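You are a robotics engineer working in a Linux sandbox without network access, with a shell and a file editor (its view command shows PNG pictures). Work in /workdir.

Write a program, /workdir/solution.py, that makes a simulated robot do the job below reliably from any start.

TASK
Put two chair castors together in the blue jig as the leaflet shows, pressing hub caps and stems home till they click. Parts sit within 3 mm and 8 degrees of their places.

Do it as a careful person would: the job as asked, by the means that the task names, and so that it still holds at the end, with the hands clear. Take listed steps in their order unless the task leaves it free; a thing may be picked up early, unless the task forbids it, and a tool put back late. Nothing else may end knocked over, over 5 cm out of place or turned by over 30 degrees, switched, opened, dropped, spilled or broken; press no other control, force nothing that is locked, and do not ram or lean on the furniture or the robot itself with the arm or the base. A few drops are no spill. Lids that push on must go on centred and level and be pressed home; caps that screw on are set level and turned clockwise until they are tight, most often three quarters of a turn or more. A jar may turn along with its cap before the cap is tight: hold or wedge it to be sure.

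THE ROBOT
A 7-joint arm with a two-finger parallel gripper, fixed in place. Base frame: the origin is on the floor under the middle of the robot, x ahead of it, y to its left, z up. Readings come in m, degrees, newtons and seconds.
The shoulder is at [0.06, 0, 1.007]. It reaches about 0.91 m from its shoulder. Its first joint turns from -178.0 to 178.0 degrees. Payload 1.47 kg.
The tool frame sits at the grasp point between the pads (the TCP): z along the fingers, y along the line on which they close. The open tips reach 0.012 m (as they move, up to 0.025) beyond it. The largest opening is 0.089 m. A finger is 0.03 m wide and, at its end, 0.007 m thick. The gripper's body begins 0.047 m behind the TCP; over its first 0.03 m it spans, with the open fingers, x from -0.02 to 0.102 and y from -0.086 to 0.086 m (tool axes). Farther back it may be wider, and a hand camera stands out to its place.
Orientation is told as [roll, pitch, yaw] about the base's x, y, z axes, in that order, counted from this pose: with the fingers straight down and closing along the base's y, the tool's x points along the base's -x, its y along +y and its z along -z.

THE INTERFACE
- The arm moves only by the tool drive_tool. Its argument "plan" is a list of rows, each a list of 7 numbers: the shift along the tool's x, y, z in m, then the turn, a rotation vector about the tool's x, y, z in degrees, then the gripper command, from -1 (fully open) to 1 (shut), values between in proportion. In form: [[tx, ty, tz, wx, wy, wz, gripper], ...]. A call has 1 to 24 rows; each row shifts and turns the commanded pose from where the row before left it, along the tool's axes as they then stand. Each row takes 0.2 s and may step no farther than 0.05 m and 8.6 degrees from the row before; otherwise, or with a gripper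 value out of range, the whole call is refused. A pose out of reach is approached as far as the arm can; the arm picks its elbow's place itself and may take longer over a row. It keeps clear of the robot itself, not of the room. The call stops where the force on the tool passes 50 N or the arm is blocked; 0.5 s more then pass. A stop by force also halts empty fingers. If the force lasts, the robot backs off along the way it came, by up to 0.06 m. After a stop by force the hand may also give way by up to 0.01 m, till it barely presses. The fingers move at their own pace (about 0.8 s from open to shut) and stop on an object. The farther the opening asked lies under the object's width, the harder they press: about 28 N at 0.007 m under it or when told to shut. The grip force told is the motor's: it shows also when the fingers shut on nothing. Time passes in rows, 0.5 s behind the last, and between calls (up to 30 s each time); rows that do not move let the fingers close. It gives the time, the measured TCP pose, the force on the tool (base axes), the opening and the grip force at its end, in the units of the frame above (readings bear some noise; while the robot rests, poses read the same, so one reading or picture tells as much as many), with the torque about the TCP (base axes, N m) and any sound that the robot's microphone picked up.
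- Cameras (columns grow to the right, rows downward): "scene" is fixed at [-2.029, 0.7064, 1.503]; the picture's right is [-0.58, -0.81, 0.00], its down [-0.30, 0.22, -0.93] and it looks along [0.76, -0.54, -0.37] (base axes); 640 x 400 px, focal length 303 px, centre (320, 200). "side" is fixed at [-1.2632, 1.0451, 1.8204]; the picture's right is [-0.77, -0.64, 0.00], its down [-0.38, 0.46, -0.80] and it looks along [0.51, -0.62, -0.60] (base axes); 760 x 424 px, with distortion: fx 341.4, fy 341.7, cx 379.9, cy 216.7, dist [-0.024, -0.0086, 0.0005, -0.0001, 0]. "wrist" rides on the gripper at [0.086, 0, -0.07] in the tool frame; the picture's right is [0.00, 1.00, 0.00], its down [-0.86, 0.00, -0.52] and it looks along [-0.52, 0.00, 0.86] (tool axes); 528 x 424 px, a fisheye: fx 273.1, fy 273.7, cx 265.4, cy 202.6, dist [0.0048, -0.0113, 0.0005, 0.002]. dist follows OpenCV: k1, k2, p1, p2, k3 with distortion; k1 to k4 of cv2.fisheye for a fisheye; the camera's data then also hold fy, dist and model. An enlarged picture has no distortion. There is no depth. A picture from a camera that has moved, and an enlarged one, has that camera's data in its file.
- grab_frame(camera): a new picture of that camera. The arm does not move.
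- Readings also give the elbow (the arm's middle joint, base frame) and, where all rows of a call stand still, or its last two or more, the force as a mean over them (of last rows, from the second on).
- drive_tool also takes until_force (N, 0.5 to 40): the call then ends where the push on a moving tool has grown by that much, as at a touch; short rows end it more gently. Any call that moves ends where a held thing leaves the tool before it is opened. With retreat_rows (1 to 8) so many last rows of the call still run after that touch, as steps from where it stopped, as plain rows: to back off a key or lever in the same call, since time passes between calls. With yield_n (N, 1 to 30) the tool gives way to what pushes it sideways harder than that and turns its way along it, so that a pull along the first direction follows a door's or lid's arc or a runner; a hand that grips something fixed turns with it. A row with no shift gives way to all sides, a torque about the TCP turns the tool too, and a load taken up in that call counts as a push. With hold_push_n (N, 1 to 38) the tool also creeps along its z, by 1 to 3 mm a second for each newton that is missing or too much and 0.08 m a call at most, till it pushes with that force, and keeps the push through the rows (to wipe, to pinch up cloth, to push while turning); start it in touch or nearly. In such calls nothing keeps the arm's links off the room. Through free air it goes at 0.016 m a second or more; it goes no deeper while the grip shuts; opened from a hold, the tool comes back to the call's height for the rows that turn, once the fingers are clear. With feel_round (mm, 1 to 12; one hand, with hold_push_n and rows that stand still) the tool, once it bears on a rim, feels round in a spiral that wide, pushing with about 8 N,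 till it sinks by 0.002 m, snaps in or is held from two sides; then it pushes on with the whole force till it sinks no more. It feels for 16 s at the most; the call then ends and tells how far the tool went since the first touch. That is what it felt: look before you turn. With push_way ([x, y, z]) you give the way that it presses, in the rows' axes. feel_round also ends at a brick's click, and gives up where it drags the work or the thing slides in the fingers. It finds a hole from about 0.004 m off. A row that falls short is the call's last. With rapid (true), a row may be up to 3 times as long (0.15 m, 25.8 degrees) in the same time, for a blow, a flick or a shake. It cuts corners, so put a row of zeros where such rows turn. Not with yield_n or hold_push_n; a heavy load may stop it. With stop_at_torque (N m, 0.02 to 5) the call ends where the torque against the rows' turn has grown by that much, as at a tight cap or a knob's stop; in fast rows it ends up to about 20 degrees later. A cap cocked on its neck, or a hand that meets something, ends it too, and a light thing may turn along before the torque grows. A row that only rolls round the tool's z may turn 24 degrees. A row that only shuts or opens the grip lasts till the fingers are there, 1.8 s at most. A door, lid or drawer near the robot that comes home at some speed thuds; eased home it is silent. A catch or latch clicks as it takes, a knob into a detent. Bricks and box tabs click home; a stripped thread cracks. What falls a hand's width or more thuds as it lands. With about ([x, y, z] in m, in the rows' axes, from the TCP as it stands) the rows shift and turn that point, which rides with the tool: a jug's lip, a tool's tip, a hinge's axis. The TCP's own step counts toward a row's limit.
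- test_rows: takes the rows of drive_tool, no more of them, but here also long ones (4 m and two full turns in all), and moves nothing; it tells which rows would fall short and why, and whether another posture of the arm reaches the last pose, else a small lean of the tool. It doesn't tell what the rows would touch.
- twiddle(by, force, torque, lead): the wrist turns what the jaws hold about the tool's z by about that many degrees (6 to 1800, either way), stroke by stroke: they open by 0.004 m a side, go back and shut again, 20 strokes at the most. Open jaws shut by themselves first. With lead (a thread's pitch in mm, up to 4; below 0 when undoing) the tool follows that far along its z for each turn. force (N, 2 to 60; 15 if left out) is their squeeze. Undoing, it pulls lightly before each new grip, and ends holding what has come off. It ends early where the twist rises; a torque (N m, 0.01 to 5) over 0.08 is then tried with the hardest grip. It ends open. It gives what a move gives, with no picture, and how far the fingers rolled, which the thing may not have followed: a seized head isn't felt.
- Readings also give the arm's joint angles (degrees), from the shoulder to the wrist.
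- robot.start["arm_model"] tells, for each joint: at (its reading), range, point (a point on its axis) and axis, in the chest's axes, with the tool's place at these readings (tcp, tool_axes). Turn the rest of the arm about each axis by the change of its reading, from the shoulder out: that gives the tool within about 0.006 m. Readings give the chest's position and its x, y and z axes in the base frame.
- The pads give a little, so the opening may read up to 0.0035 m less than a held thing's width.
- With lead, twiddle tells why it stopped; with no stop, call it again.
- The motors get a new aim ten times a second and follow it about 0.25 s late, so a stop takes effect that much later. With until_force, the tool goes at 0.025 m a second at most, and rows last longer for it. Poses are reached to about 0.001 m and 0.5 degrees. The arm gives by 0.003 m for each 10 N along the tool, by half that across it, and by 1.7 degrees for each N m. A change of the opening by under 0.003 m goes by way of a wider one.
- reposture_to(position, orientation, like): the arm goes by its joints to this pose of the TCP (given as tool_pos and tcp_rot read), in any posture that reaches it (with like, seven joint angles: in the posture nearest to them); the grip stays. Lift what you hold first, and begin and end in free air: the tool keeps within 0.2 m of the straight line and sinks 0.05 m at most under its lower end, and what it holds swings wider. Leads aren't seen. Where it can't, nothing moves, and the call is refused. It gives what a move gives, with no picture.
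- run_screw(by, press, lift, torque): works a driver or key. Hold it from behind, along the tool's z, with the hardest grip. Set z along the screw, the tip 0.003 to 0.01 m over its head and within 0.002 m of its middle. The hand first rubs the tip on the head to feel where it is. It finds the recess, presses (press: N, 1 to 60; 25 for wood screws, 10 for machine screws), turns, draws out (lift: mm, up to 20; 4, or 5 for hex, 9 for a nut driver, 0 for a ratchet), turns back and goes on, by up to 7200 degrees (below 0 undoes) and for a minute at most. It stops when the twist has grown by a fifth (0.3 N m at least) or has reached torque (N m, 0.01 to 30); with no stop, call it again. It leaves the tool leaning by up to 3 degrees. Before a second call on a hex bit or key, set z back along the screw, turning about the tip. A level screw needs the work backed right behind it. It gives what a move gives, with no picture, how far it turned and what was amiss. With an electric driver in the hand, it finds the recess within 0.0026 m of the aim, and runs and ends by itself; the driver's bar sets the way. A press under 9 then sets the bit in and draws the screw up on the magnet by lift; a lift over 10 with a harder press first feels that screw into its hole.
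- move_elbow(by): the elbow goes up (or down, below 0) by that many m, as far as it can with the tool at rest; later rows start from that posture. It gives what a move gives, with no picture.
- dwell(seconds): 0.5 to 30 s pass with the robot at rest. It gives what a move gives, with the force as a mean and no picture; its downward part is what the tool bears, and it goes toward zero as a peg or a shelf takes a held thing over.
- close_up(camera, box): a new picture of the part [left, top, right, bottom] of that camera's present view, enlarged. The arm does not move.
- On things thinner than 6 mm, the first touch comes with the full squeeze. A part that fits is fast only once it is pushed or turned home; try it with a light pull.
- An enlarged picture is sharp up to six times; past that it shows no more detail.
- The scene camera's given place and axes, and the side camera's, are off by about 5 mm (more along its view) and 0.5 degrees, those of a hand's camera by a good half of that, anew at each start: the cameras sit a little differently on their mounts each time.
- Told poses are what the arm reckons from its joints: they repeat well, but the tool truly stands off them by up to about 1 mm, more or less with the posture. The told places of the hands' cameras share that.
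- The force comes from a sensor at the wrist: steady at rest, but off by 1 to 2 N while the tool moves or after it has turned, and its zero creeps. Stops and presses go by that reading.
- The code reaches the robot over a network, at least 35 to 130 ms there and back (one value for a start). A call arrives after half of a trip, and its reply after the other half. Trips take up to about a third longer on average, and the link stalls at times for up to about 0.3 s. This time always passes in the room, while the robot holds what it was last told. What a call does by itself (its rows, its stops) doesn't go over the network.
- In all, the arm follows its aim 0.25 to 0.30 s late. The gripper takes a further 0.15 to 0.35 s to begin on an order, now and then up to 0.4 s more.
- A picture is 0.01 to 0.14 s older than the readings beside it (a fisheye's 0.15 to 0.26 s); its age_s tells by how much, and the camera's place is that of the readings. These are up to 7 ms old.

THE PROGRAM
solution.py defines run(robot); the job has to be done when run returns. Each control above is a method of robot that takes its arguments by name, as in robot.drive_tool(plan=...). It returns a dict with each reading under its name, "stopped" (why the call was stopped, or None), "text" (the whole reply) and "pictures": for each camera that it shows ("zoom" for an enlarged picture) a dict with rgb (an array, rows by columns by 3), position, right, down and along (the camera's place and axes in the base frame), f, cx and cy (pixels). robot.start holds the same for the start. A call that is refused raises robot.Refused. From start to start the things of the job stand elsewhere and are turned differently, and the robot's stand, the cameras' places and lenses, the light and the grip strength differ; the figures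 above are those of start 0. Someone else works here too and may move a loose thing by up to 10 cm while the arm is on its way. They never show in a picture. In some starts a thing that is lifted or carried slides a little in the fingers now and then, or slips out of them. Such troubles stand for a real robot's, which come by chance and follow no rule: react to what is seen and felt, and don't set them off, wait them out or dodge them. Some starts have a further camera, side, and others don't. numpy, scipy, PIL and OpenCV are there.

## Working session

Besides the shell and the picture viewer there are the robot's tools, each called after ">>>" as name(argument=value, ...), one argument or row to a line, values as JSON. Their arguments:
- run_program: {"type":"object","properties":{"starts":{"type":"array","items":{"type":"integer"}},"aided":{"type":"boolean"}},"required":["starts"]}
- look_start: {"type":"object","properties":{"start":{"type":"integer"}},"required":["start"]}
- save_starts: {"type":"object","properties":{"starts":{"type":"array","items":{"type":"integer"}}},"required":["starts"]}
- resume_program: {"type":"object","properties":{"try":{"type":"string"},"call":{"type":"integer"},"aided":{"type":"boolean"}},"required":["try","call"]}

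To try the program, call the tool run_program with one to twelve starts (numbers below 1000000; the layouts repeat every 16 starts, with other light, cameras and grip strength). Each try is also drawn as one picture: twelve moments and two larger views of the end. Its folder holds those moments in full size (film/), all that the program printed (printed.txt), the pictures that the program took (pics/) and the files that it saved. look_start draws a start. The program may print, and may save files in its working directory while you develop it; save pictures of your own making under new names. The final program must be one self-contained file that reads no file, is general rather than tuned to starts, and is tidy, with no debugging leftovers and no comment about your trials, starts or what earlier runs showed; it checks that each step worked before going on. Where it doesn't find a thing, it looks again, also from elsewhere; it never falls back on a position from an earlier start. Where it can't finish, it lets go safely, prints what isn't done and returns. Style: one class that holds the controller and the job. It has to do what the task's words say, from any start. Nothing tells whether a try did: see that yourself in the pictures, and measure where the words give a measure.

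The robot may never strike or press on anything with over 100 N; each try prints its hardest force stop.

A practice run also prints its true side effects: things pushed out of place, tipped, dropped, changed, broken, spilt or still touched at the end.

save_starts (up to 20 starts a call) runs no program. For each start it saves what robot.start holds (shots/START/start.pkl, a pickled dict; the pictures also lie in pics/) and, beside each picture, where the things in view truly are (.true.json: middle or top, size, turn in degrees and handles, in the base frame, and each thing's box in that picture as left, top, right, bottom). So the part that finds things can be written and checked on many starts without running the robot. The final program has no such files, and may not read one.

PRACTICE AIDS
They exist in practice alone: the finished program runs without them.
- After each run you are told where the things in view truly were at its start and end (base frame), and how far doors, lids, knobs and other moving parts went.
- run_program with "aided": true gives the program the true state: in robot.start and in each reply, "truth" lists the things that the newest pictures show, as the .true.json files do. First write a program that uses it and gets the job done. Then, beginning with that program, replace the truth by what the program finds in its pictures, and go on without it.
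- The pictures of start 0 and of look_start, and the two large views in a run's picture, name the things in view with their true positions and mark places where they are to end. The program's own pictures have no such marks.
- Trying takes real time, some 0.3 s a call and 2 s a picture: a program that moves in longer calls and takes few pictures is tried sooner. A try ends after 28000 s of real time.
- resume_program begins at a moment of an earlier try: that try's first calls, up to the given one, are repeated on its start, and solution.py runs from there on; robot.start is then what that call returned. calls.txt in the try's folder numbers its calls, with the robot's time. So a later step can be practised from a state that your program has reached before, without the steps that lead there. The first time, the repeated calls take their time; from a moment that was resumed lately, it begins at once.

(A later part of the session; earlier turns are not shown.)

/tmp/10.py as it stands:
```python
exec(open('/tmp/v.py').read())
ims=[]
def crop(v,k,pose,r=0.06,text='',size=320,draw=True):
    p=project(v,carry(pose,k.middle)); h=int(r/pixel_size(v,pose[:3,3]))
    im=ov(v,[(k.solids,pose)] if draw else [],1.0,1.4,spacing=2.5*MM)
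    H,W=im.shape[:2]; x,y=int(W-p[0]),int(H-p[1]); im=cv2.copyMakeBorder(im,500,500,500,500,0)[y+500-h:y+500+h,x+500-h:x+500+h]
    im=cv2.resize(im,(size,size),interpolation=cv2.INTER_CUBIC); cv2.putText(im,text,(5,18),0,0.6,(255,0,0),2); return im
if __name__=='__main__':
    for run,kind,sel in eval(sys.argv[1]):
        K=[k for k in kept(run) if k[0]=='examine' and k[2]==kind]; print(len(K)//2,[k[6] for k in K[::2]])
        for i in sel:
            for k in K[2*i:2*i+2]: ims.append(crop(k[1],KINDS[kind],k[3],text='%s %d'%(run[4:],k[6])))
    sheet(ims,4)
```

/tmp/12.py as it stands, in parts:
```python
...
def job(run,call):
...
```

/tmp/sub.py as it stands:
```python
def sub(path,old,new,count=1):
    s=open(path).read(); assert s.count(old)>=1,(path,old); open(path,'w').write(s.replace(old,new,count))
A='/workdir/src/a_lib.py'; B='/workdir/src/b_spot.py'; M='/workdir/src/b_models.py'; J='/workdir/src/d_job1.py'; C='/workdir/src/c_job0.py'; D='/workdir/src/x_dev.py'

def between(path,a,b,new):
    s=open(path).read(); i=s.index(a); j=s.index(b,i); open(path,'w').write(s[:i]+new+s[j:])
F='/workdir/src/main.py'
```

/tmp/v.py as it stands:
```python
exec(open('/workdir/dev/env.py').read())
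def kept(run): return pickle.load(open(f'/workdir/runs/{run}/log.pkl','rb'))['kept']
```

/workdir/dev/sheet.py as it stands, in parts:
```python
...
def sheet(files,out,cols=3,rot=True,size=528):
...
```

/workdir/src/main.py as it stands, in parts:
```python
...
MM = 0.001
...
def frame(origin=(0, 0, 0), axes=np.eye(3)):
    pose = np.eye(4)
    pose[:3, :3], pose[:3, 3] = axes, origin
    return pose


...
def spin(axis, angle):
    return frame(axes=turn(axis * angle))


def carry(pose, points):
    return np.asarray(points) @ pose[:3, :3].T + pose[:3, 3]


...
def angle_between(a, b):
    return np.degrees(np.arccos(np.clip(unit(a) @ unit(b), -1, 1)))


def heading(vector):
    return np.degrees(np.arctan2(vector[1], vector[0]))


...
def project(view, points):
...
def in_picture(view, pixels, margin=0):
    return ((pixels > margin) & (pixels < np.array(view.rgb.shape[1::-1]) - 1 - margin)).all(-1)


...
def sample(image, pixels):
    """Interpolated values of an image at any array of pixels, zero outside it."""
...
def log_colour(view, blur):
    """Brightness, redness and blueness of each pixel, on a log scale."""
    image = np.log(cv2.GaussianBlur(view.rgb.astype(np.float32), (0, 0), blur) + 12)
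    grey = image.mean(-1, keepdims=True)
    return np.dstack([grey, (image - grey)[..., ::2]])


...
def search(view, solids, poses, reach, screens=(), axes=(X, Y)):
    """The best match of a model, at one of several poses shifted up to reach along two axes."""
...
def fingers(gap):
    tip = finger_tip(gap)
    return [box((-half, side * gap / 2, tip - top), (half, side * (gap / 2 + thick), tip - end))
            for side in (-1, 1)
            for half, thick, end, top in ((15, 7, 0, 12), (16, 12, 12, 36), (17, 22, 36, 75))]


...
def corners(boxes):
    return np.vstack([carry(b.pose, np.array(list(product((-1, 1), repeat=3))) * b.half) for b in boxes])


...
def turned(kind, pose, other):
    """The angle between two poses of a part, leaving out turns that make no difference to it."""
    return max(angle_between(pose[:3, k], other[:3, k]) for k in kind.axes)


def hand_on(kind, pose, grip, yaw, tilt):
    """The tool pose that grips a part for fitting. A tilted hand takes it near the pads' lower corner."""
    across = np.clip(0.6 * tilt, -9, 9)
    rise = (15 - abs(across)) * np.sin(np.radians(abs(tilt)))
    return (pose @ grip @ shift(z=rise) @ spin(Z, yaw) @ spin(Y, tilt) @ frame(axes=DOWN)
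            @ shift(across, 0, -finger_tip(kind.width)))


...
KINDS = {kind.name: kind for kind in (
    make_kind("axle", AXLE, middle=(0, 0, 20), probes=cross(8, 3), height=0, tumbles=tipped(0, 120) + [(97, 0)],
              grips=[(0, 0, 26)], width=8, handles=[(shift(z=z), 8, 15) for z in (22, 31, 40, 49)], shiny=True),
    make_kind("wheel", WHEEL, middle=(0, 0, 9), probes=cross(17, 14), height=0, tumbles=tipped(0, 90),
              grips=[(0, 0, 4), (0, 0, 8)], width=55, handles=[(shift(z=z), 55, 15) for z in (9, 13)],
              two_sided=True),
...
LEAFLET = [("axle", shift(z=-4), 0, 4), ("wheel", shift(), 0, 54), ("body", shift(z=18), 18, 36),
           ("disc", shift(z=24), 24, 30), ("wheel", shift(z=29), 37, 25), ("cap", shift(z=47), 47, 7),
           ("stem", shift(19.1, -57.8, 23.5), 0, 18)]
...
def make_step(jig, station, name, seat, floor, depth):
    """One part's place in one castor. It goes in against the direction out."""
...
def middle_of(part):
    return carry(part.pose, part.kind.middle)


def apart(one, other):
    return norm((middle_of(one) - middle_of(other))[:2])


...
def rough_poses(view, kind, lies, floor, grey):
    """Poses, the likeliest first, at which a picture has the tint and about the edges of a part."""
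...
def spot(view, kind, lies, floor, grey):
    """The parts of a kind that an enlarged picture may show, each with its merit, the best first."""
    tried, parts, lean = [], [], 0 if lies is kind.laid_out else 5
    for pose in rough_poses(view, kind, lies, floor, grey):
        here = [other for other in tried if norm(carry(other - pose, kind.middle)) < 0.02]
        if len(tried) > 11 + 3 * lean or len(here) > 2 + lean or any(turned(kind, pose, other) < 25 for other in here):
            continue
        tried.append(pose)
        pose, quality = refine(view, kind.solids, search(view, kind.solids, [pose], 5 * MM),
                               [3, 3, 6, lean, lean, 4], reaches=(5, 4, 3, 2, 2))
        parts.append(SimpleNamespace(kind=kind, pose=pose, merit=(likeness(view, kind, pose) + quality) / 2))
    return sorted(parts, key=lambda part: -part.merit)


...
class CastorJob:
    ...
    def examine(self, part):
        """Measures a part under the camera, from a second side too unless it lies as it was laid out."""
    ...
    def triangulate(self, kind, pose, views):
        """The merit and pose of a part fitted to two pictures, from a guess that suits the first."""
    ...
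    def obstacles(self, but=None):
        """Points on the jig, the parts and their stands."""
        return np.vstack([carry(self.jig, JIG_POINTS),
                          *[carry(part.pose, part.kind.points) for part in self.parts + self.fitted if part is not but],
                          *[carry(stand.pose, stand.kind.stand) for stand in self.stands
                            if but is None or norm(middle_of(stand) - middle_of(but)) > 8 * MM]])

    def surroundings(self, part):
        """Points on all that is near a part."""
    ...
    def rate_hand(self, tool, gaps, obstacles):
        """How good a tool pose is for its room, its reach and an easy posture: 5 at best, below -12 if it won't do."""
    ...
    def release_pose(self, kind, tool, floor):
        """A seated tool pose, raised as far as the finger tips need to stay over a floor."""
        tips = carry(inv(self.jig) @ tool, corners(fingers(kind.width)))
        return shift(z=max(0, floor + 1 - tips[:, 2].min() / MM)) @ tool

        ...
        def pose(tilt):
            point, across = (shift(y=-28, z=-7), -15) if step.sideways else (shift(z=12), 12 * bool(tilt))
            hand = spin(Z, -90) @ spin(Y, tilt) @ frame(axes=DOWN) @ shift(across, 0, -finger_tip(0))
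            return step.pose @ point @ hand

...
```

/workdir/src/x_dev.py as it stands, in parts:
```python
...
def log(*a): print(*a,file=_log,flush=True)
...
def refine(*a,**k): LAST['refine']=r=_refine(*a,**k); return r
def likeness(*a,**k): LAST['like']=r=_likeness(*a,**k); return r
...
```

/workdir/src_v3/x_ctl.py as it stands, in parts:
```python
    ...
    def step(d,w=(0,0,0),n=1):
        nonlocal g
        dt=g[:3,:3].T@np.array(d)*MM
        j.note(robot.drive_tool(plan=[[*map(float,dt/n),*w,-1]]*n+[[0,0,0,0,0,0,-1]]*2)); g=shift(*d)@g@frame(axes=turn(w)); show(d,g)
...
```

```bash
cd /workdir; tail -qn1 runs/026_*/log.txt; bash /tmp/L.sh 026_start200 026_start6 | cut -c1-330; sed -n '/^stem 3/,$p' runs/026_start200/log.txt | cut -c1-130; tail -22 runs/026_start200/spy.txt | sed 's/J \[[^]]*\]//' | cut -c1-190
```

```text
real 794 cpu 149 rss 324
real 736 cpu 98 rss 277
real 1570 cpu 551 rss 400
real 860 cpu 132 rss 323
== 026_start200

axle 1 t=65; grip 9 tilt 0; DROPPED [-69 9 88] gap 0.0; proud None m 0.20
axle 2 t=105; examine axle [-72 8 7] 0.68>0.72 tilt 94 low 12.0; seek axle found 21s; grip None; turn -42 tilt 2; laid down [ 160 -100 6]
axle 3 t=167; examine axle [164 -95 11] 0.54>0.38 tilt 102 low 12.0; examine axle [165 -93 15] 0.38>0.38 tilt 106 low 12.0; examine axle [ -34 -118 17] 0.45>0.21 tilt 81 low 22.8; examine axle [ -6 -117 32] 0.43>0.25 tilt 104 low 31.6; examine axle [ 143 -101 -4] 0.44>0.73 tilt 98 low 0.0; seek axle found 93s; grip None; turn -1
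axle 4 t=293; seek axle found 17s; grip 9 tilt 0; left 1 of 4; proud 0 m 0.92
axle 1 t=350; grip 9 tilt 0; test drop 0.61 [33, 33, 52, 52, 30]; proud 0 m 0.91; proud None m 0.24
axle 2 t=395; examine axle [ -9 -30 11] 0.64>0.71 tilt 98 low 16.0; seek axle found 20s; grip None; turn -9 tilt 34; ! 247 SHORT; ! 248 SHORT; ! 249 SHORT; laid down [ 160 -100 6]
axle 3 t=452; seek axle found 15s; grip 9 tilt 0; left -0 of 4; proud 0 m 0.92
body 1 t=612; grip 3 tilt 15; test drop 0.48 [32, 32, 67, 67, 61]; proud None m 0.15
body 2 t=650; examine body [-161 34 -1] 0.64>0.69 tilt 12 low 0.0; seek body found 66s; grip None; turn -7 tilt 20; laid down [ 240 -120 -2]
body 3 t=766; examine body [ 249 -100 -11 ] 0.67>0.79 tilt 12 low 0.0; seek body found 60s; grip None; turn -5 tilt 4; laid down [ 160 -100 -3]
body 4 t=863; examine body [145 -82 -11] 0.78>0.70 tilt 12 low 0.0; seek body found 64s; grip None; turn -5 tilt 3; laid down [ 160 -100 -3]
body 5 t=959; examine body [147 -82 -11] 0.79>0.71 tilt 12 low 0.0; seek body found 58s; grip -11 tilt 12; left 0 of 36; proud 0 m 0.77
wheel 1 t=1205; grip -0 tilt 15; test drop 1.03 [81, 81, 81]; proud None m 0.12
wheel 2 t=1250; seek wheel found 18s; grip 8 tilt 0; left 4 of 25; proud 0 m 0.80
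cap 1 t=1356; grip 9 tilt 0; test drop 0.23 [43, 43, 68, 68, 81, 81, 81]
cap 2 t=1382; examine cap [-158 -178 -16 ] 0.79>0.90 tilt 0 low 0.0; seek cap found 16s; grip 8 tilt 0; left 1 of 7; proud 1 m 0.89; proud 0 m 0.89
cap 1 t=1457; examine cap [ 68 -121 -7] 0.57>0.88 tilt 49 low 0.0; grip None; turn -3 tilt 1; laid down [-220 -120 -5]
cap 2 t=1500; examine cap [-217 -117 -16 ] 0.77>0.90 tilt 0 low 0.0; seek cap found 17s; grip 9 tilt 0; left 1 of 7; proud 1 m 0.90; proud 0 m 0.90
stem 1 t=1614; grip 10 tilt 0; test drop 0.68 [39, 39, 39]; proud None m -0.03
stem 2 t=1650; examine stem [ 74 -141 4] 0.73>0.81 tilt 84 low 12.0; seek stem found 37s; grip None; turn -4 tilt 4; laid down [-260 -120 -6]
stem 3 t=1718; examine stem [-256 -115 -7] 0.62>0.83 tilt 85 low 0.0; seek stem found 24s; grip 6 tilt 2; left 0 of 18; proud -1 m 0.81
real 1570 cpu 551 rss 400
== 026_start6

axle 1 t=62; grip 9 tilt 3; test drop 0.72 [31, 31, 53, 53, 31]; proud None m 0.24
axle 2 t=102; seek axle found 12s; grip 9 tilt 3; left -0 of 4; proud 0 m 0.90
disc 1 t=368; grip 0 tilt 9; test drop 0.81 [26, 26, 45, 45, 62, 62, 62]; proud None m 0.04
disc 2 t=415; examine disc [-182 -38 -16 ] 0.81>0.89 tilt 0 low 0.0; seek disc found 16s; grip -4 tilt 6; take False gap 41.6
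disc 3 t=451; grip -9 tilt 6; take False gap 41.6
disc 4 t=471; grip -9 tilt 30; left 0 of 30; proud 0 m 0.93
wheel 1 t=614; grip 6 tilt 6; test drop 0.22 [24, 24, 31, 31, 50, 50, 82, 82, 82]
wheel 2 t=643; examine wheel [-144 57 11 ] 0.67>0.34 tilt 82 low 0.0; examine wheel [-217 -73 -16 ] 0.61>0.83 tilt 0 low 0.0; seek wheel found 40s; grip 9 tilt 0; left 4 of 25; proud -0 m 0.82
cap 1 t=730; grip 8 tilt 6; test drop 0.02 [31, 31, 65, 65, 82, 82, 82]
cap 2 t=752; examine cap [-160 -133 -16 ] 0.82>0.90 tilt 0 low 0.0; seek cap found 16s; grip 8 tilt 6; hold [-2 -0 2] [ 0 -0 0 ] q 0.88 gap 22.0; left 2 of 7; proud 1 m 0.90; proud 0 m 0.90
cap 1 t=819; grip 5 tilt 3; test drop 0.42 [19, 19, 49, 49, 70, 70, 70]; proud None m 0.21
cap 2 t=855; examine cap [ 22 -91 -4 ] 0.74>0.85 tilt 180 low 0.0; seek cap found 16s; grip None; turn -64 tilt 52; laid down [ 200 -160 -1]
cap 3 t=907; examine cap [ 201 -151 -5 ] 0.70>0.82 tilt 90 low 0.0; seek cap found 16s; grip None; turn -13 tilt 42; laid down [ 200 -160 -3]
cap 4 t=953; examine cap [ 199 -158 -16 ] 0.72>0.92 tilt 0 low 0.0; seek cap found 17s; grip 9 tilt 0; left 3 of 7; proud 0 m 0.91
stem 1 t=1014; grip 10 tilt 0; test drop 0.12 [39, 39, 39]
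stem 2 t=1037; examine stem [-105 -163 12 ] 0.77>0.85 tilt 90 low 19.9; seek stem found 23s; grip 10 tilt 0; left 0 of 18; proud -0 m 0.83
stem 3 t=1718 call 899
   examine stem [-256.5 -115.4   -7.7] merit 0.62>0.83 tilt 85 low 0.0
   seek stem found 24s
   grip 6.2 tilt 2 open 12
   confirm stem [-256.5 -115.8   -7.7] q 0.65
   take True gap 10.8
   hold [-0.6  0.   1.3] [-0.  -0.1 -0.2] q 0.80 gap 10.8
   left 0.4 of 18 [-1.0, -1.6, -0.1]
   press [-3.2, -4.9, 1.3] True snap
   proud -1.1 [ 0.1  1.1 -0.3] m 0.81
real 1570 cpu 551 rss 400
915 drive_tool 5 {} t 1753.1 [0.1562, 0.6224, 0.7967] [-0.2, 2.1, -142.2] F [0.2, -0.1, 0.0] gap 0.0227    
916 drive_tool 11 {'until_force': 5} t 1756.0 [0.1555, 0.6223, 0.7563] [-0.1, 2.2, -142.2] F [0.0, -0.1, 0.0] gap 0.0227    
917 drive_tool 1 {} t 1757.2 [0.1556, 0.6225, 0.7564] [-0.1, 2.2, -142.2] F [-0.1, -0.2, -0.1] gap 0.0108    
918 drive_tool 4 {} t 1758.7 [0.1557, 0.6223, 0.7686] [-0.1, 2.2, -142.2] F [-0.1, 0.0, -0.5] gap 0.0108    
919 drive_tool 1 {} t 1759.7 [0.1556, 0.622, 0.7829] [-0.1, 2.2, -142.2] F [-0.2, 0.3, -0.2] gap 0.0108    
920 drive_tool 8 {} t 1762.0 [0.2373, 0.5616, 0.7821] [0.0, 0.8, -140.0] F [-0.1, 0.0, -0.5] gap 0.0108    
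921 drive_tool 1 {} t 1762.8 [0.2368, 0.5613, 0.7946] [0.0, 0.8, -139.9] F [0.1, -0.2, -0.5] gap 0.0108    
922 drive_tool 7 {} t 1764.9 [0.3025, 0.5108, 0.7936] [0.1, -0.9, -138.3] F [-0.1, 0.3, -0.3] gap 0.0108    
923 drive_tool 4 {} t 1766.4 [0.3024, 0.5113, 0.8178] [0.1, -0.9, -138.3] F [0.0, 0.0, -0.6] gap 0.0108    
924 drive_tool 10 {} t 1769.1 [0.4206, 0.422, 0.8179] [0.0, -2.9, -135.7] F [-0.3, 0.1, -0.2] gap 0.0108    
925 drive_tool 3 {} t 1770.3 [0.4213, 0.4234, 0.8179] [0.0, -2.9, -135.0] F [0.1, 0.3, -0.4] gap 0.0108    
927 drive_tool 4 {} t 1772.0 [0.4221, 0.4223, 0.7994] [0.0, -2.9, -135.0] F [-0.1, -0.2, -0.2] gap 0.0108    
928 drive_tool 4 {'until_force': 5} t 1773.5 [0.4213, 0.4229, 0.7918] [0.0, -2.9, -135.0] F [0.2, -0.1, -0.8] gap 0.0108    
929 drive_tool 14 {'until_force': 6} t 1777.0 [0.4377, 0.4386, 0.7917] [0.0, -3.0, -135.1] F [-1.0, -1.6, -0.1] gap 0.0108    
930 drive_tool 4 {'until_force': 30} t 1778.4 [0.4386, 0.4396, 0.7908] [0.0, -3.2, -135.0] F [-3.2, -4.9, 1.3] gap 0.0108   snap 
931 drive_tool 1 {} t 1780.2 [0.4384, 0.4395, 0.7908] [0.0, -3.2, -135.0] F [0.3, 0.0, 0.2] gap 0.0175    
932 drive_tool 6 {} t 1782.0 [0.4395, 0.4411, 0.845] [0.1, -2.7, -135.1] F [0.0, 0.0, -0.1] gap 0.0175    
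933 drive_tool 1 {} t 1783.5 [0.4398, 0.4411, 0.8831] [0.1, -2.7, -135.1] F [0.3, 0.0, 0.0] gap 0.0888    
934 drive_tool 1 {} t 1784.3 [0.4251, 0.4241, 0.8824] [0.2, -0.2, -135.1] F [0.6, 0.5, 0.1] gap 0.0888    
935 drive_tool 4 {} t 1785.8 [0.4254, 0.4238, 0.8843] [0.2, -0.2, -135.1] F [0.0, 0.2, 0.2] gap 0.0888    
937 drive_tool 5 {} t 1787.9 [0.4257, 0.4238, 0.9241] [0.2, -0.2, -135.1] F [0.2, -0.3, 0.4] gap 0.0888    
938 drive_tool 1 {} t 1788.7 [0.4257, 0.4239, 0.9242] [0.2, -0.2, -135.1] F [0.3, -0.1, 0.1] gap 0.0888    
```

View /workdir/runs/026_start200/film.png

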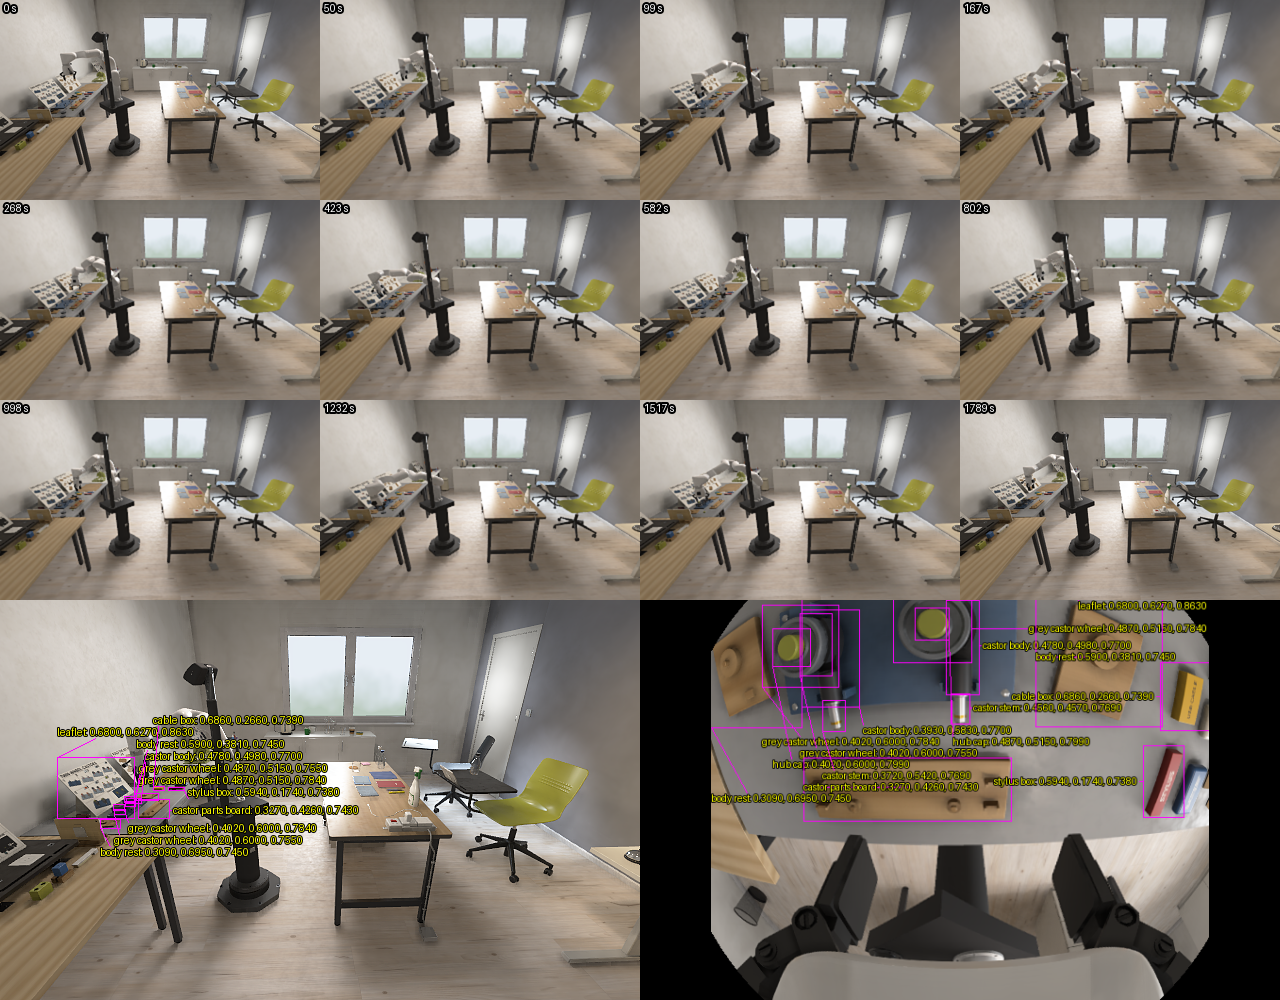

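```bash
cd /workdir && cat > /tmp/22.py <<'E'
exec(open('/tmp/12.py').read().split("if __name__")[0])
run=sys.argv[1]; np.set_printoptions(precision=1,suppress=True)
d=pickle.load(open(f'/workdir/runs/{run}/log.pkl','rb'))
for e in [x for x in d['kept'] if x[0]=='examine' and x[2]=='body'][::2]:
    j,_=job(run,e[6]); k=KINDS['body']; part=SimpleNamespace(kind=k,pose=e[3]); j.parts=[p for p in j.parts if apart(p,part)>0.01]; j.overview=e[1]; j.gap=88
    around=j.surroundings(part); step=make_step(j.jig,0,*LEAFLET[2])
    there=j.obstacles(but=part); there=there[there[:,2]>j.jig[2,3]+(step.floor+0.5)*MM]
    print(e[6],carry(inv(j.jig),part.pose[:3,3])/MM,'yaw %.0f'%heading((inv(j.jig)@part.pose)[:3,0]),'up',part.pose[2,:3]*10)
    for grip,yaw in product(k.grips[1:],(-90,90)):
        out=[]
        for tilt in (-18,-12,-6,0,6,12,18):
            tool=hand_on(k,part.pose,grip,yaw,tilt); end=j.release_pose(k,hand_on(k,step.pose,grip,yaw,tilt),step.floor)
            out.append('%d: %.0f/%.0f/%.0f ot%.1f'%(tilt,j.rate_hand(tool,[53,59],around),j.rate_hand(tool,[53,59],around[:0]),j.rate_hand(end,[53,60],there),(carry(tool,corners(fingers(53)+fingers(59)))[:,2].min()-j.table)/MM))
        print('  ',yaw,' | '.join(out))
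E
python /tmp/22.py 026_start200
```

```text
402 [-161.4   34.5   -1.4] yaw 4 up [-1.8  1.   9.8]
   -90 -18: -99/-99/-99 ot8.7 | -12: -99/-99/-99 ot8.9 | -6: -99/-99/-99 ot9.3 | 0: -68/1/3 ot6.6 | 6: -69/1/4 ot7.0 | 12: -98/0/3 ot7.4 | 18: -125/-0/2 ot7.6
   90 -18: -132/-8/-10 ot7.6 | -12: -124/-7/-9 ot7.4 | -6: -106/-7/-8 ot7.0 | 0: -137/-7/-7 ot6.6 | 6: -99/-99/-99 ot9.3 | 12: -99/-99/-99 ot8.9 | 18: -99/-99/-99 ot8.7
432 [ 249.  -100.3  -11. ] yaw -70 up [2.  0.7 9.8]
   -90 -18: -41/-1/-99 ot0.6 | -12: -43/0/-99 ot0.7 | -6: -60/1/-99 ot1.0 | 0: -101/-19/3 ot-0.7 | 6: -98/-16/4 ot-0.5 | 12: -91/-13/3 ot-0.3 | 18: -80/-10/2 ot-0.1
   90 -18: -81/-11/-10 ot-0.1 | -12: -90/-12/-9 ot-0.3 | -6: -96/-15/-8 ot-0.5 | 0: -100/-18/-7 ot-0.7 | 6: -58/2/-99 ot1.0 | 12: -41/2/-99 ot0.7 | 18: -40/-0/-99 ot0.6
460 [145.6 -82.3 -11.5] yaw -4 up [2.1 0.6 9.8]
   -90 -18: -76/-9/-99 ot-0.2 | -12: -36/-7/-99 ot-0.1 | -6: -32/-4/-99 ot0.1 | 0: -55/-26/3 ot-1.3 | 6: -29/-23/4 ot-1.1 | 12: -39/-21/3 ot-0.9 | 18: -47/-20/2 ot-0.8
   90 -18: -135/-37/-10 ot-0.8 | -12: -57/-39/-9 ot-0.9 | -6: -44/-42/-8 ot-1.1 | 0: -45/-45/-7 ot-1.3 | 6: -22/-22/-99 ot0.1 | 12: -25/-25/-99 ot-0.1 | 18: -27/-27/-99 ot-0.2
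486 [147.  -82.3 -11.5] yaw -4 up [2.  0.6 9.8]
   -90 -18: -76/-9/-99 ot-0.1 | -12: -11/-7/-99 ot-0.0 | -6: -7/-3/-99 ot0.2 | 0: -30/-26/3 ot-1.4 | 6: -27/-23/4 ot-1.1 | 12: -41/-21/3 ot-0.9 | 18: -52/-20/2 ot-0.8
   90 -18: -143/-37/-10 ot-0.8 | -12: -60/-39/-9 ot-0.9 | -6: -45/-42/-8 ot-1.1 | 0: -46/-46/-7 ot-1.4 | 6: -22/-22/-99 ot0.2 | 12: -25/-25/-99 ot-0.0 | 18: -26/-26/-99 ot-0.1
```

```bash
cd /workdir && sed -n '/^disc 2/,/^disc 4/p' runs/026_start6/log.txt | cut -c1-110; n=$(grep '^disc 3' runs/026_start6/log.txt | awk '{print $5}'); awk -v n=$n '$1>n-6 && $1<=n || $1>n+9 && $1<n+14' runs/026_start6/spy.txt | sed 's/J \[[^]]*\]//' | cut -c1-170; python /tmp/10.py "[('026_start6','disc',[0]),('026_start200','axle',[1,5])]"
```

```text
disc 2 t=415 call 273
   examine disc [-182.6  -38.5  -16. ] merit 0.81>0.89 tilt 0 low 0.0
   seek disc found 16s
   grip -4.5 tilt 6 open 12
   confirm disc [-182.8  -38.3  -16. ] q 0.91
   take False gap 41.6
disc 3 t=451 call 292
   confirm disc [-182.9  -38.1  -16. ] q 0.83
   grip -9.3 tilt 6 open 12
   confirm disc [-182.6  -38.   -16. ] q 0.90
   take False gap 41.6
disc 4 t=471 call 305
288 drive_tool 1 {} t 443.3 [0.253, 0.6811, 0.8456] [0.1, 6.2, -104.8] F [0.0, -0.1, 0.2] gap 0.0416    
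289 drive_tool 5 {} t 445.0 [0.2531, 0.6816, 0.7982] [0.1, 6.1, -104.8] F [0.1, 0.1, -0.1] gap 0.0416    
290 drive_tool 11 {'until_force': 5} t 447.8 [0.2529, 0.6819, 0.765] [0.1, 6.1, -104.8] F [0.1, -0.5, 0.5] gap 0.0416    stopped in row 11: the force on the tool changed 
291 drive_tool 1 {} t 448.6 [0.2529, 0.6821, 0.765] [0.1, 6.2, -104.8] F [0.3, -0.1, 0.1] gap 0.0416    
292 drive_tool 7 {} t 450.7 [0.253, 0.6815, 0.8456] [0.0, 6.2, -104.8] F [0.2, -0.1, -0.2] gap 0.0416    
302 drive_tool 5 {} t 465.7 [0.2533, 0.6818, 0.7978] [-0.2, 5.8, -104.7] F [-0.3, -0.4, 0.1] gap 0.0416    
303 drive_tool 10 {'until_force': 5} t 468.4 [0.2545, 0.6815, 0.7647] [-0.2, 5.8, -104.7] F [0.2, -0.1, 0.1] gap 0.0416    stopped in row 10: the force on the tool change
304 drive_tool 1 {} t 469.2 [0.2545, 0.6815, 0.765] [-0.2, 5.8, -104.7] F [0.0, -0.3, -0.1] gap 0.0416    
305 drive_tool 7 {} t 471.2 [0.2543, 0.6812, 0.8452] [-0.2, 5.8, -104.7] F [-0.1, 0.2, -0.3] gap 0.0416    
1 [284]
7 [82, 112, 121, 133, 141, 152, 246]
```

View /tmp/a.png

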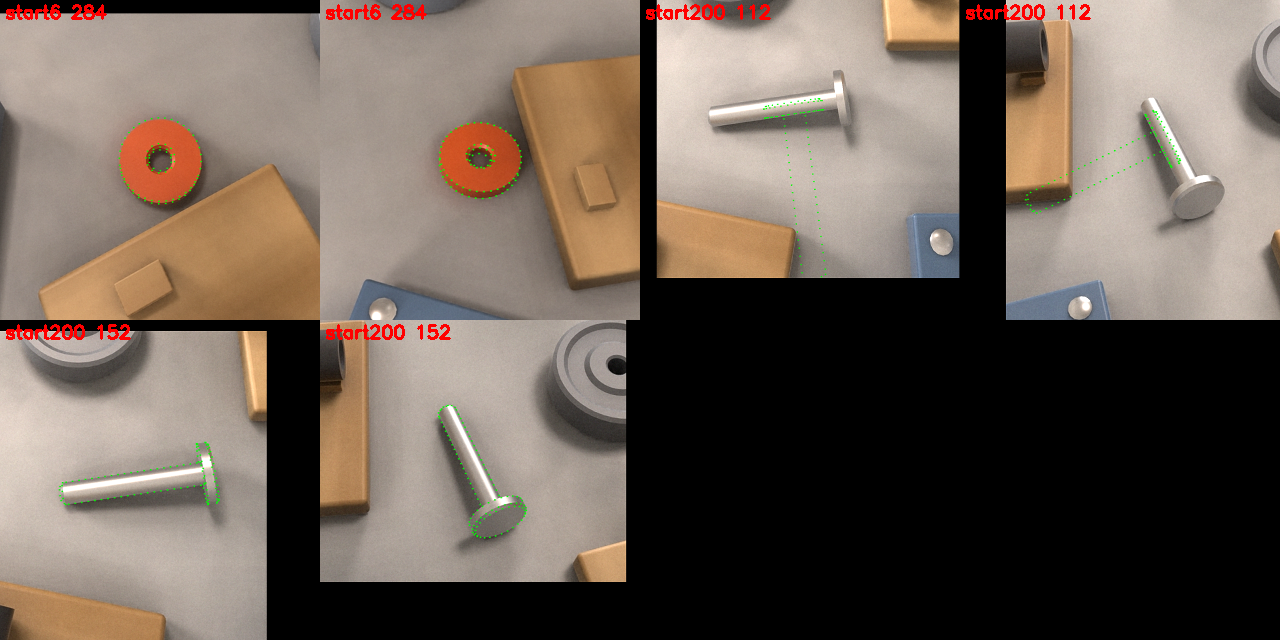

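```bash
cd /workdir && cat > /tmp/23.py <<'E'
exec(open('/tmp/10.py').read().split("if __name__")[0])
d=pickle.load(open('runs/026_start200/log.pkl','rb')); _,jig,mount,grey,_,_=d['states'][0]; table=jig[2,3]-0.016
k=KINDS['axle']; true=[q for q in d['kept'] if q[0]=='examine' and q[6]==152][0][3]
T=SimpleNamespace(kind=k,pose=true)
for q in [q for q in d['kept'] if q[0] in('seek','examine') and 100<q[6]<153]:
    v=q[1]; v.mask=1.0
    if not in_picture(v,project(v,middle_of(T))): continue
    p,ql=refine(v,k.solids,true,[3,3,6,5,5,4],reaches=(5,4,3,2,2))
    c=log_colour(v,2.0)-grey
    print(q[0],q[6],'true merit %.2f'%((likeness(v,k,p)+ql)/2),'like',[round(float(likeness(v,k,true,b)),2) for b in (1,1.7,2.5)],'probe',sample(c,project(v,carry(true,k.probes)))[:,0].round(1))
    for fl in (0,4,22):
        R=rough_poses(v,k,k.tumbled,table+fl*MM,grey); idx=[i for i,p in enumerate(R) if norm(carry(p-true,k.middle)[:2])<0.015 and turned(k,p,true)<20]
        print('   floor',fl,len(R),idx[:3],[('%.2f d%.0f a%.0f'%(p.merit,apart(p,T)/MM,turned(k,p.pose,true))) for p in spot(v,k,k.tumbled,table+fl*MM,grey)[:4]])
    if q[0]=='seek': ims.append(cv2.resize(ov(v,[]),(400,400)))
sheet(ims,3)
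E
python /tmp/23.py
```

```text
seek 104 true merit 0.61 like [0.51, 0.53, 0.52] probe [-0.3 -0.3 -0.3  0.2]
   floor 0 600 [1, 2, 3] ['0.50 d5 a23', '0.47 d5 a8', '0.45 d57 a26', '0.44 d3 a53']
   floor 4 600 [0, 1, 3] ['0.54 d4 a8', '0.47 d6 a38', '0.43 d57 a26', '0.42 d78 a99']
   floor 22 600 [0, 2, 3] ['0.57 d69 a106', '0.50 d74 a98', '0.46 d99 a80', '0.46 d7 a3']
examine 112 true merit 0.76 like [0.71, 0.73, 0.66] probe [-0.  -0.2  0.1  0.4]
   floor 0 410 [0, 1, 2] ['0.48 d6 a7', '0.42 d19 a90', '0.39 d50 a18', '0.37 d6 a38']
   floor 4 394 [0, 1, 2] ['0.48 d7 a5', '0.41 d18 a90', '0.35 d7 a38', '0.33 d19 a170']
   floor 22 338 [0, 1, 2] ['0.37 d12 a90', '0.33 d12 a54', '0.33 d10 a3', '0.32 d20 a140']
examine 112 true merit 0.73 like [0.58, 0.64, 0.65] probe [-0.3 -0.4 -0.3  0.1]
   floor 0 600 [1, 5, 7] ['0.46 d1 a3', '0.46 d74 a129', '0.35 d63 a82', '0.34 d63 a140']
   floor 4 600 [1, 3, 8] ['0.46 d2 a3', '0.44 d71 a129', '0.36 d54 a41', '0.34 d56 a123']
   floor 22 541 [4, 8, 34] ['0.39 d59 a129', '0.34 d24 a98', '0.34 d15 a8', '0.33 d13 a90']
examine 121 true merit 0.76 like [0.68, 0.66, 0.54] probe [ 0.1 -0.2  0.   0.4]
   floor 0 312 [0, 1, 2] ['0.47 d2 a24', '0.42 d6 a5', '0.37 d21 a165', '0.34 d66 a162']
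   floor 4 290 [0, 1, 2] ['0.45 d7 a5', '0.43 d3 a24', '0.36 d69 a162', '0.33 d23 a90']
   floor 22 272 [0, 1, 2] ['0.41 d8 a90', '0.38 d29 a90', '0.37 d12 a4', '0.35 d13 a24']
examine 121 true merit 0.75 like [0.61, 0.64, 0.62] probe [-0.3 -0.3 -0.3  0.1]
   floor 0 594 [1, 2, 4] ['0.58 d5 a6', '0.40 d115 a54', '0.38 d12 a23', '0.37 d59 a69']
   floor 4 555 [1, 2, 3] ['0.57 d7 a7', '0.41 d112 a54', '0.36 d59 a69', '0.36 d13 a23']
   floor 22 464 [2, 18] ['0.41 d80 a81', '0.38 d72 a102', '0.36 d15 a8', '0.33 d108 a54']
seek 126 true merit 0.63 like [0.55, 0.58, 0.48] probe [ 0.1 -0.3 -0.3  0.4]
   floor 0 600 [0, 1, 2] ['0.65 d4 a12', '0.47 d85 a97', '0.46 d85 a127', '0.46 d62 a165']
   floor 4 600 [0, 1, 2] ['0.64 d6 a11', '0.50 d81 a105', '0.47 d86 a127', '0.44 d85 a97']
   floor 22 600 [2] ['0.50 d18 a11', '0.50 d82 a106', '0.44 d116 a107', '0.44 d147 a28']
seek 145 true merit 0.36 like [0.19, 0.2, 0.24] probe [0. 0. 0. 0.]
   floor 0 600 [] ['0.53 d149 a92', '0.46 d271 a78', '0.43 d261 a112', '0.42 d83 a70']
   floor 4 600 [] ['0.58 d147 a92', '0.44 d259 a113', '0.44 d202 a122', '0.43 d81 a163']
   floor 22 600 [] ['0.59 d147 a94', '0.45 d249 a97', '0.43 d82 a163', '0.42 d278 a68']
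examine 152 true merit 0.73 like [0.68, 0.69, 0.61] probe [-0.2 -0.3 -0.1  0.2]
   floor 0 486 [0, 1, 2] ['0.49 d4 a6', '0.41 d102 a26', '0.37 d48 a9', '0.37 d8 a23']
   floor 4 444 [0, 1, 2] ['0.48 d5 a8', '0.41 d102 a26', '0.36 d45 a9', '0.35 d8 a23']
   floor 22 380 [0, 1, 2] ['0.43 d10 a8', '0.43 d99 a26', '0.41 d13 a90', '0.33 d25 a140']
examine 152 true merit 0.79 like [0.64, 0.63, 0.63] probe [-0.4 -0.5 -0.5  0. ]
   floor 0 600 [1, 2, 3] ['0.60 d4 a6', '0.44 d9 a22', '0.34 d149 a55', '0.33 d28 a90']
   floor 4 600 [2, 3, 4] ['0.59 d5 a6', '0.43 d10 a23', '0.35 d144 a55', '0.34 d23 a90']
   floor 22 600 [1, 6, 7] ['0.37 d16 a23', '0.35 d79 a114', '0.34 d45 a27', '0.32 d14 a8']
```

View /tmp/a.png

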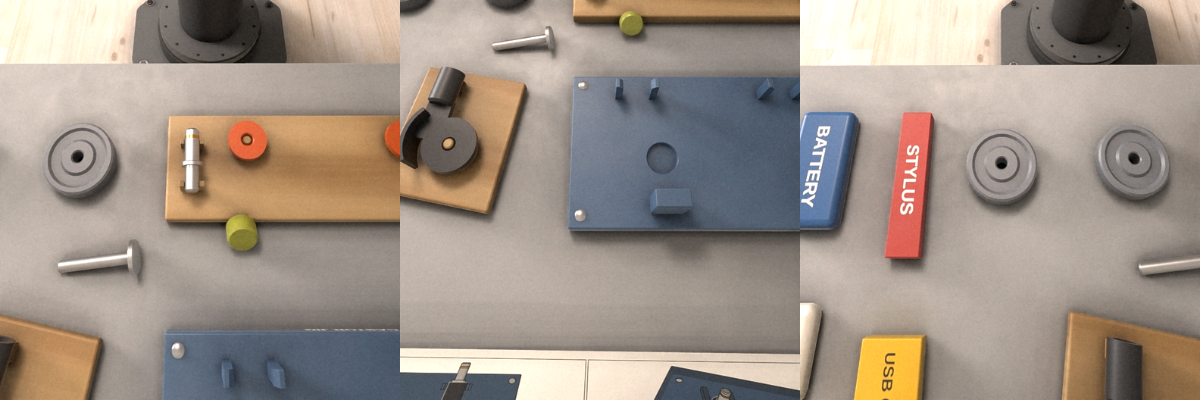

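```bash
cd /workdir && cat > /tmp/24.py <<'E'
exec(open('/tmp/12.py').read().split("if __name__")[0])
import copy
kinds=sys.argv[1].split(','); res=[]
for f in sorted(glob.glob('runs/02[1-9]_start*/log.pkl')+glob.glob('runs/03*_start*/log.pkl')):
    run=f[5:-8]; d=pickle.load(open(f,'rb')); K=d['kept']; L=open(f[:-3]+'txt').read()
    merits=[float(x) for x in __import__('re').findall(r'examine .*?>(\S+) tilt',L)]
    E=[i for i,q in enumerate(K) if q[0]=='examine'][::2]
    if len(E)!=len(merits): continue
    good=[(i,m) for i,m in zip(E,merits) if K[i][2] in kinds and m>0.68]
    for i in E:
        if K[i][2] not in kinds: continue
        nxt=[g for g,m in good if g>=i and K[g][2]==K[i][2] and K[g][6]-K[i][6]<45]
        if not nxt: continue
        k=KINDS[K[i][2]]; T=SimpleNamespace(kind=k,pose=K[nxt[0]][3]); v1,v2=K[i][1],K[i+1][1]
        if not in_picture(v1,project(v1,middle_of(T)),150): continue
        S=[q for q in K[:i] if q[0]=='seek']
        if not S or K[i][6]-S[-1][6]>16: continue
        j,_=job(run,K[i][6]); j.tool,j.gap=K[i][4],K[i][5]; t=time.process_time()
        sv=S[-1][1]; ss=[p for fl in (4,22,45) for p in spot(sv,k,k.tumbled,j.table+fl*MM,j.grey) if apart(p,T)<0.03]
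        if not ss: print(run,K[i][6],k.name,'unseen'); continue
        p=max(ss,key=lambda p:p.merit); m0=p.merit
        j.zoom=lambda *a: v1; j.look_down=lambda *a,**kw: v2
        ok=j.examine(p); e=norm(middle_of(p)-middle_of(T))/MM; a=turned(k,p.pose,T.pose)
        print(run,K[i][6],k.name,'seek %.2f exam %.2f err %.1f %.0f'%(m0,p.merit,e,a),'' if ok and e<2.5 and (a<6 or a>174 and k.two_sided) else 'BAD','%.0fs'%(time.process_time()-t),flush=True)
        for v in (sv,v1,v2): v.maps={}
E
cp src/main.py src/old.py; python - <<'E'
exec(open('/tmp/sub.py').read())
sub(F,'''        pose, quality = refine(view, kind.solids, search(view, kind.solids, [pose], 5 * MM),
''','''        pivot = frame(carry(pose, kind.middle))
        poses = [pivot @ spin(Z, yaw) @ inv(pivot) @ pose for yaw in ((-5, -2.5, 0, 2.5, 5) if kind.shiny and lean else [0])]
        pose, quality = refine(view, kind.solids, search(view, kind.solids, poses, 5 * MM),
''')
E
export OMP_NUM_THREADS=1 OPENBLAS_NUM_THREADS=1; (SRC=old.py python /tmp/24.py axle,stem > /tmp/o1.txt 2>&1 &  python /tmp/24.py axle,stem > /tmp/o2.txt 2>&1; wait); paste /tmp/o1.txt <(cut -d' ' -f4- /tmp/o2.txt)
```

```text
021_start9 146 axle seek 0.69 exam 0.77 err 0.0 0  19s	call last):
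021_start9 614 stem seek 0.40 exam 0.77 err 0.0 0  24s	"/tmp/24.py", line 19, in <module>
024_start11 73 axle seek 0.59 exam 0.82 err 0.0 0  18s	 sv=S[-1][1]; ss=[p for fl in (4,22,45) for p in spot(sv,k,k.tumbled,j.table+fl*MM,j.grey) if apart(p,T)<0.03]
024_start11 167 axle seek 0.66 exam 0.73 err 0.0 0  18s	                                                 ~~~~^^^^^^^^^^^^^^^^^^^^^^^^^^^^^^^^^^^^^
024_start4 72 axle seek 0.68 exam 0.72 err 0.0 0  19s	"main.py", line 626, in spot
024_start7 629 stem seek 0.68 exam 0.77 err 0.0 0  22s	has no attribute 'shiny'
025_start202 444 stem seek 0.80 exam 0.85 err 0.0 0  26s	
026_start13 80 axle seek 0.64 exam 0.70 err 0.0 0  20s	
026_start200 82 axle seek 0.68 exam 0.72 err 0.0 0  17s	
026_start200 112 axle seek 0.54 exam 0.38 err 27.7 90 BAD 16s	
026_start200 152 axle seek 0.34 exam 0.73 err 0.0 0  18s	
026_start200 246 axle seek 0.64 exam 0.71 err 0.0 0  17s	
026_start200 884 stem seek 0.73 exam 0.81 err 0.0 0  21s	
026_start200 910 stem seek 0.59 exam 0.83 err 0.0 0  22s	
026_start6 665 stem seek 0.77 exam 0.85 err 0.0 0  22s	
```

```bash
cd /workdir && python - <<'E'
exec(open('/tmp/sub.py').read())
sub(F,"((-5, -2.5, 0, 2.5, 5) if kind.shiny and lean else [0])","((-6, -3, 0, 3, 6) if lean else [0])")
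E
export OMP_NUM_THREADS=1 OPENBLAS_NUM_THREADS=1; (python /tmp/24.py axle > /tmp/o2.txt 2>&1 &  python /tmp/24.py stem > /tmp/o3.txt 2>&1; wait); cat /tmp/o2.txt /tmp/o3.txt
```

```text
021_start9 146 axle seek 0.69 exam 0.77 err 0.0 0  21s
024_start11 73 axle seek 0.58 exam 0.82 err 0.0 0  18s
024_start11 167 axle seek 0.65 exam 0.73 err 0.0 0  19s
024_start4 72 axle seek 0.68 exam 0.73 err 0.0 0  21s
026_start13 80 axle seek 0.63 exam 0.69 err 0.2 1  20s
026_start200 82 axle seek 0.68 exam 0.72 err 0.0 0  17s
026_start200 112 axle seek 0.52 exam 0.23 err 7.3 5 BAD 19s
026_start200 152 axle seek 0.36 exam 0.06 err 8.3 7 BAD 22s
026_start200 246 axle seek 0.64 exam 0.71 err 0.0 0  24s
021_start9 614 stem seek 0.35 exam 0.77 err 0.0 0  25s
024_start7 629 stem seek 0.70 exam 0.77 err 0.0 0  25s
025_start202 444 stem seek 0.81 exam 0.86 err 0.1 0  27s
026_start200 884 stem seek 0.73 exam 0.81 err 0.0 0  24s
026_start200 910 stem seek 0.64 exam 0.29 err 5.9 175 BAD 24s
026_start6 665 stem seek 0.77 exam 0.86 err 0.0 0  27s
```

```bash
cd /workdir && cp src/old.py src/main.py && cat > /tmp/25.py <<'E'
exec(open('/tmp/10.py').read().split("if __name__")[0])
exec(open('/tmp/12.py').read().split("if __name__")[0].split('\n',1)[1])
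np.set_printoptions(precision=1,suppress=True)
j,d=job('026_start200',112); k=KINDS['axle']; true=[q for q in d['kept'] if q[0]=='examine' and q[6]==152][0][3]; T=SimpleNamespace(kind=k,pose=true)
Q=[q for q in d['kept'] if q[0]=='examine' and q[6]==112]; views=[q[1] for q in Q]; j.tool,j.gap=Q[0][4],Q[0][5]
R=rough_poses(views[0],k,k.tumbled,j.table,j.grey)
def tell(p): return 'd %s tilt %.0f yaw %.1f'%(carry(p-true,k.middle)/MM,angle_between(p[:3,2],Z),heading(p[:3,2])-heading(true[:3,2]))
for p in R[:4]: print('rough',tell(p))
g=spot(views[0],k,k.tumbled,j.table,j.grey)[0].pose; print('spot',tell(g))
m,p=j.triangulate(k,g,views); print('tri',m,tell(p))
for q in R[:3]: m2,p2=j.triangulate(k,q,views); print('tri rough',m2,tell(p2))
print('true',j.triangulate(k,true,views)[0])
for v,pp in ((views[0],g),(views[0],p),(views[1],p)): ims.append(crop(v,k,pp,0.04,size=420))
sheet(ims,3)
E
python /tmp/25.py
```

```text
rough d [2.5 6.  2.2] tilt 90 yaw -3.2
rough d [1.5 5.3 0.2] tilt 97 yaw -3.2
rough d [3.5 6.9 2.2] tilt 90 yaw -3.2
rough d [3.3 5.2 4.4] tilt 105 yaw -3.2
spot d [2.  5.9 0.5] tilt 92 yaw -4.0
tri 0.22558259627540136 d [ 0.9  5.3 -4.9] tilt 95 yaw -4.5
tri rough 0.2781284474953377 d [ 1.2  5.4 -3.3] tilt 94 yaw -4.3
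tri rough 0.1734481952857489 d [ 0.8  5.2 -5.6] tilt 94 yaw -4.1
tri rough 0.1895522899870737 d [ 0.9  5.3 -5.2] tilt 94 yaw -4.4
true 0.7448928011322822
```

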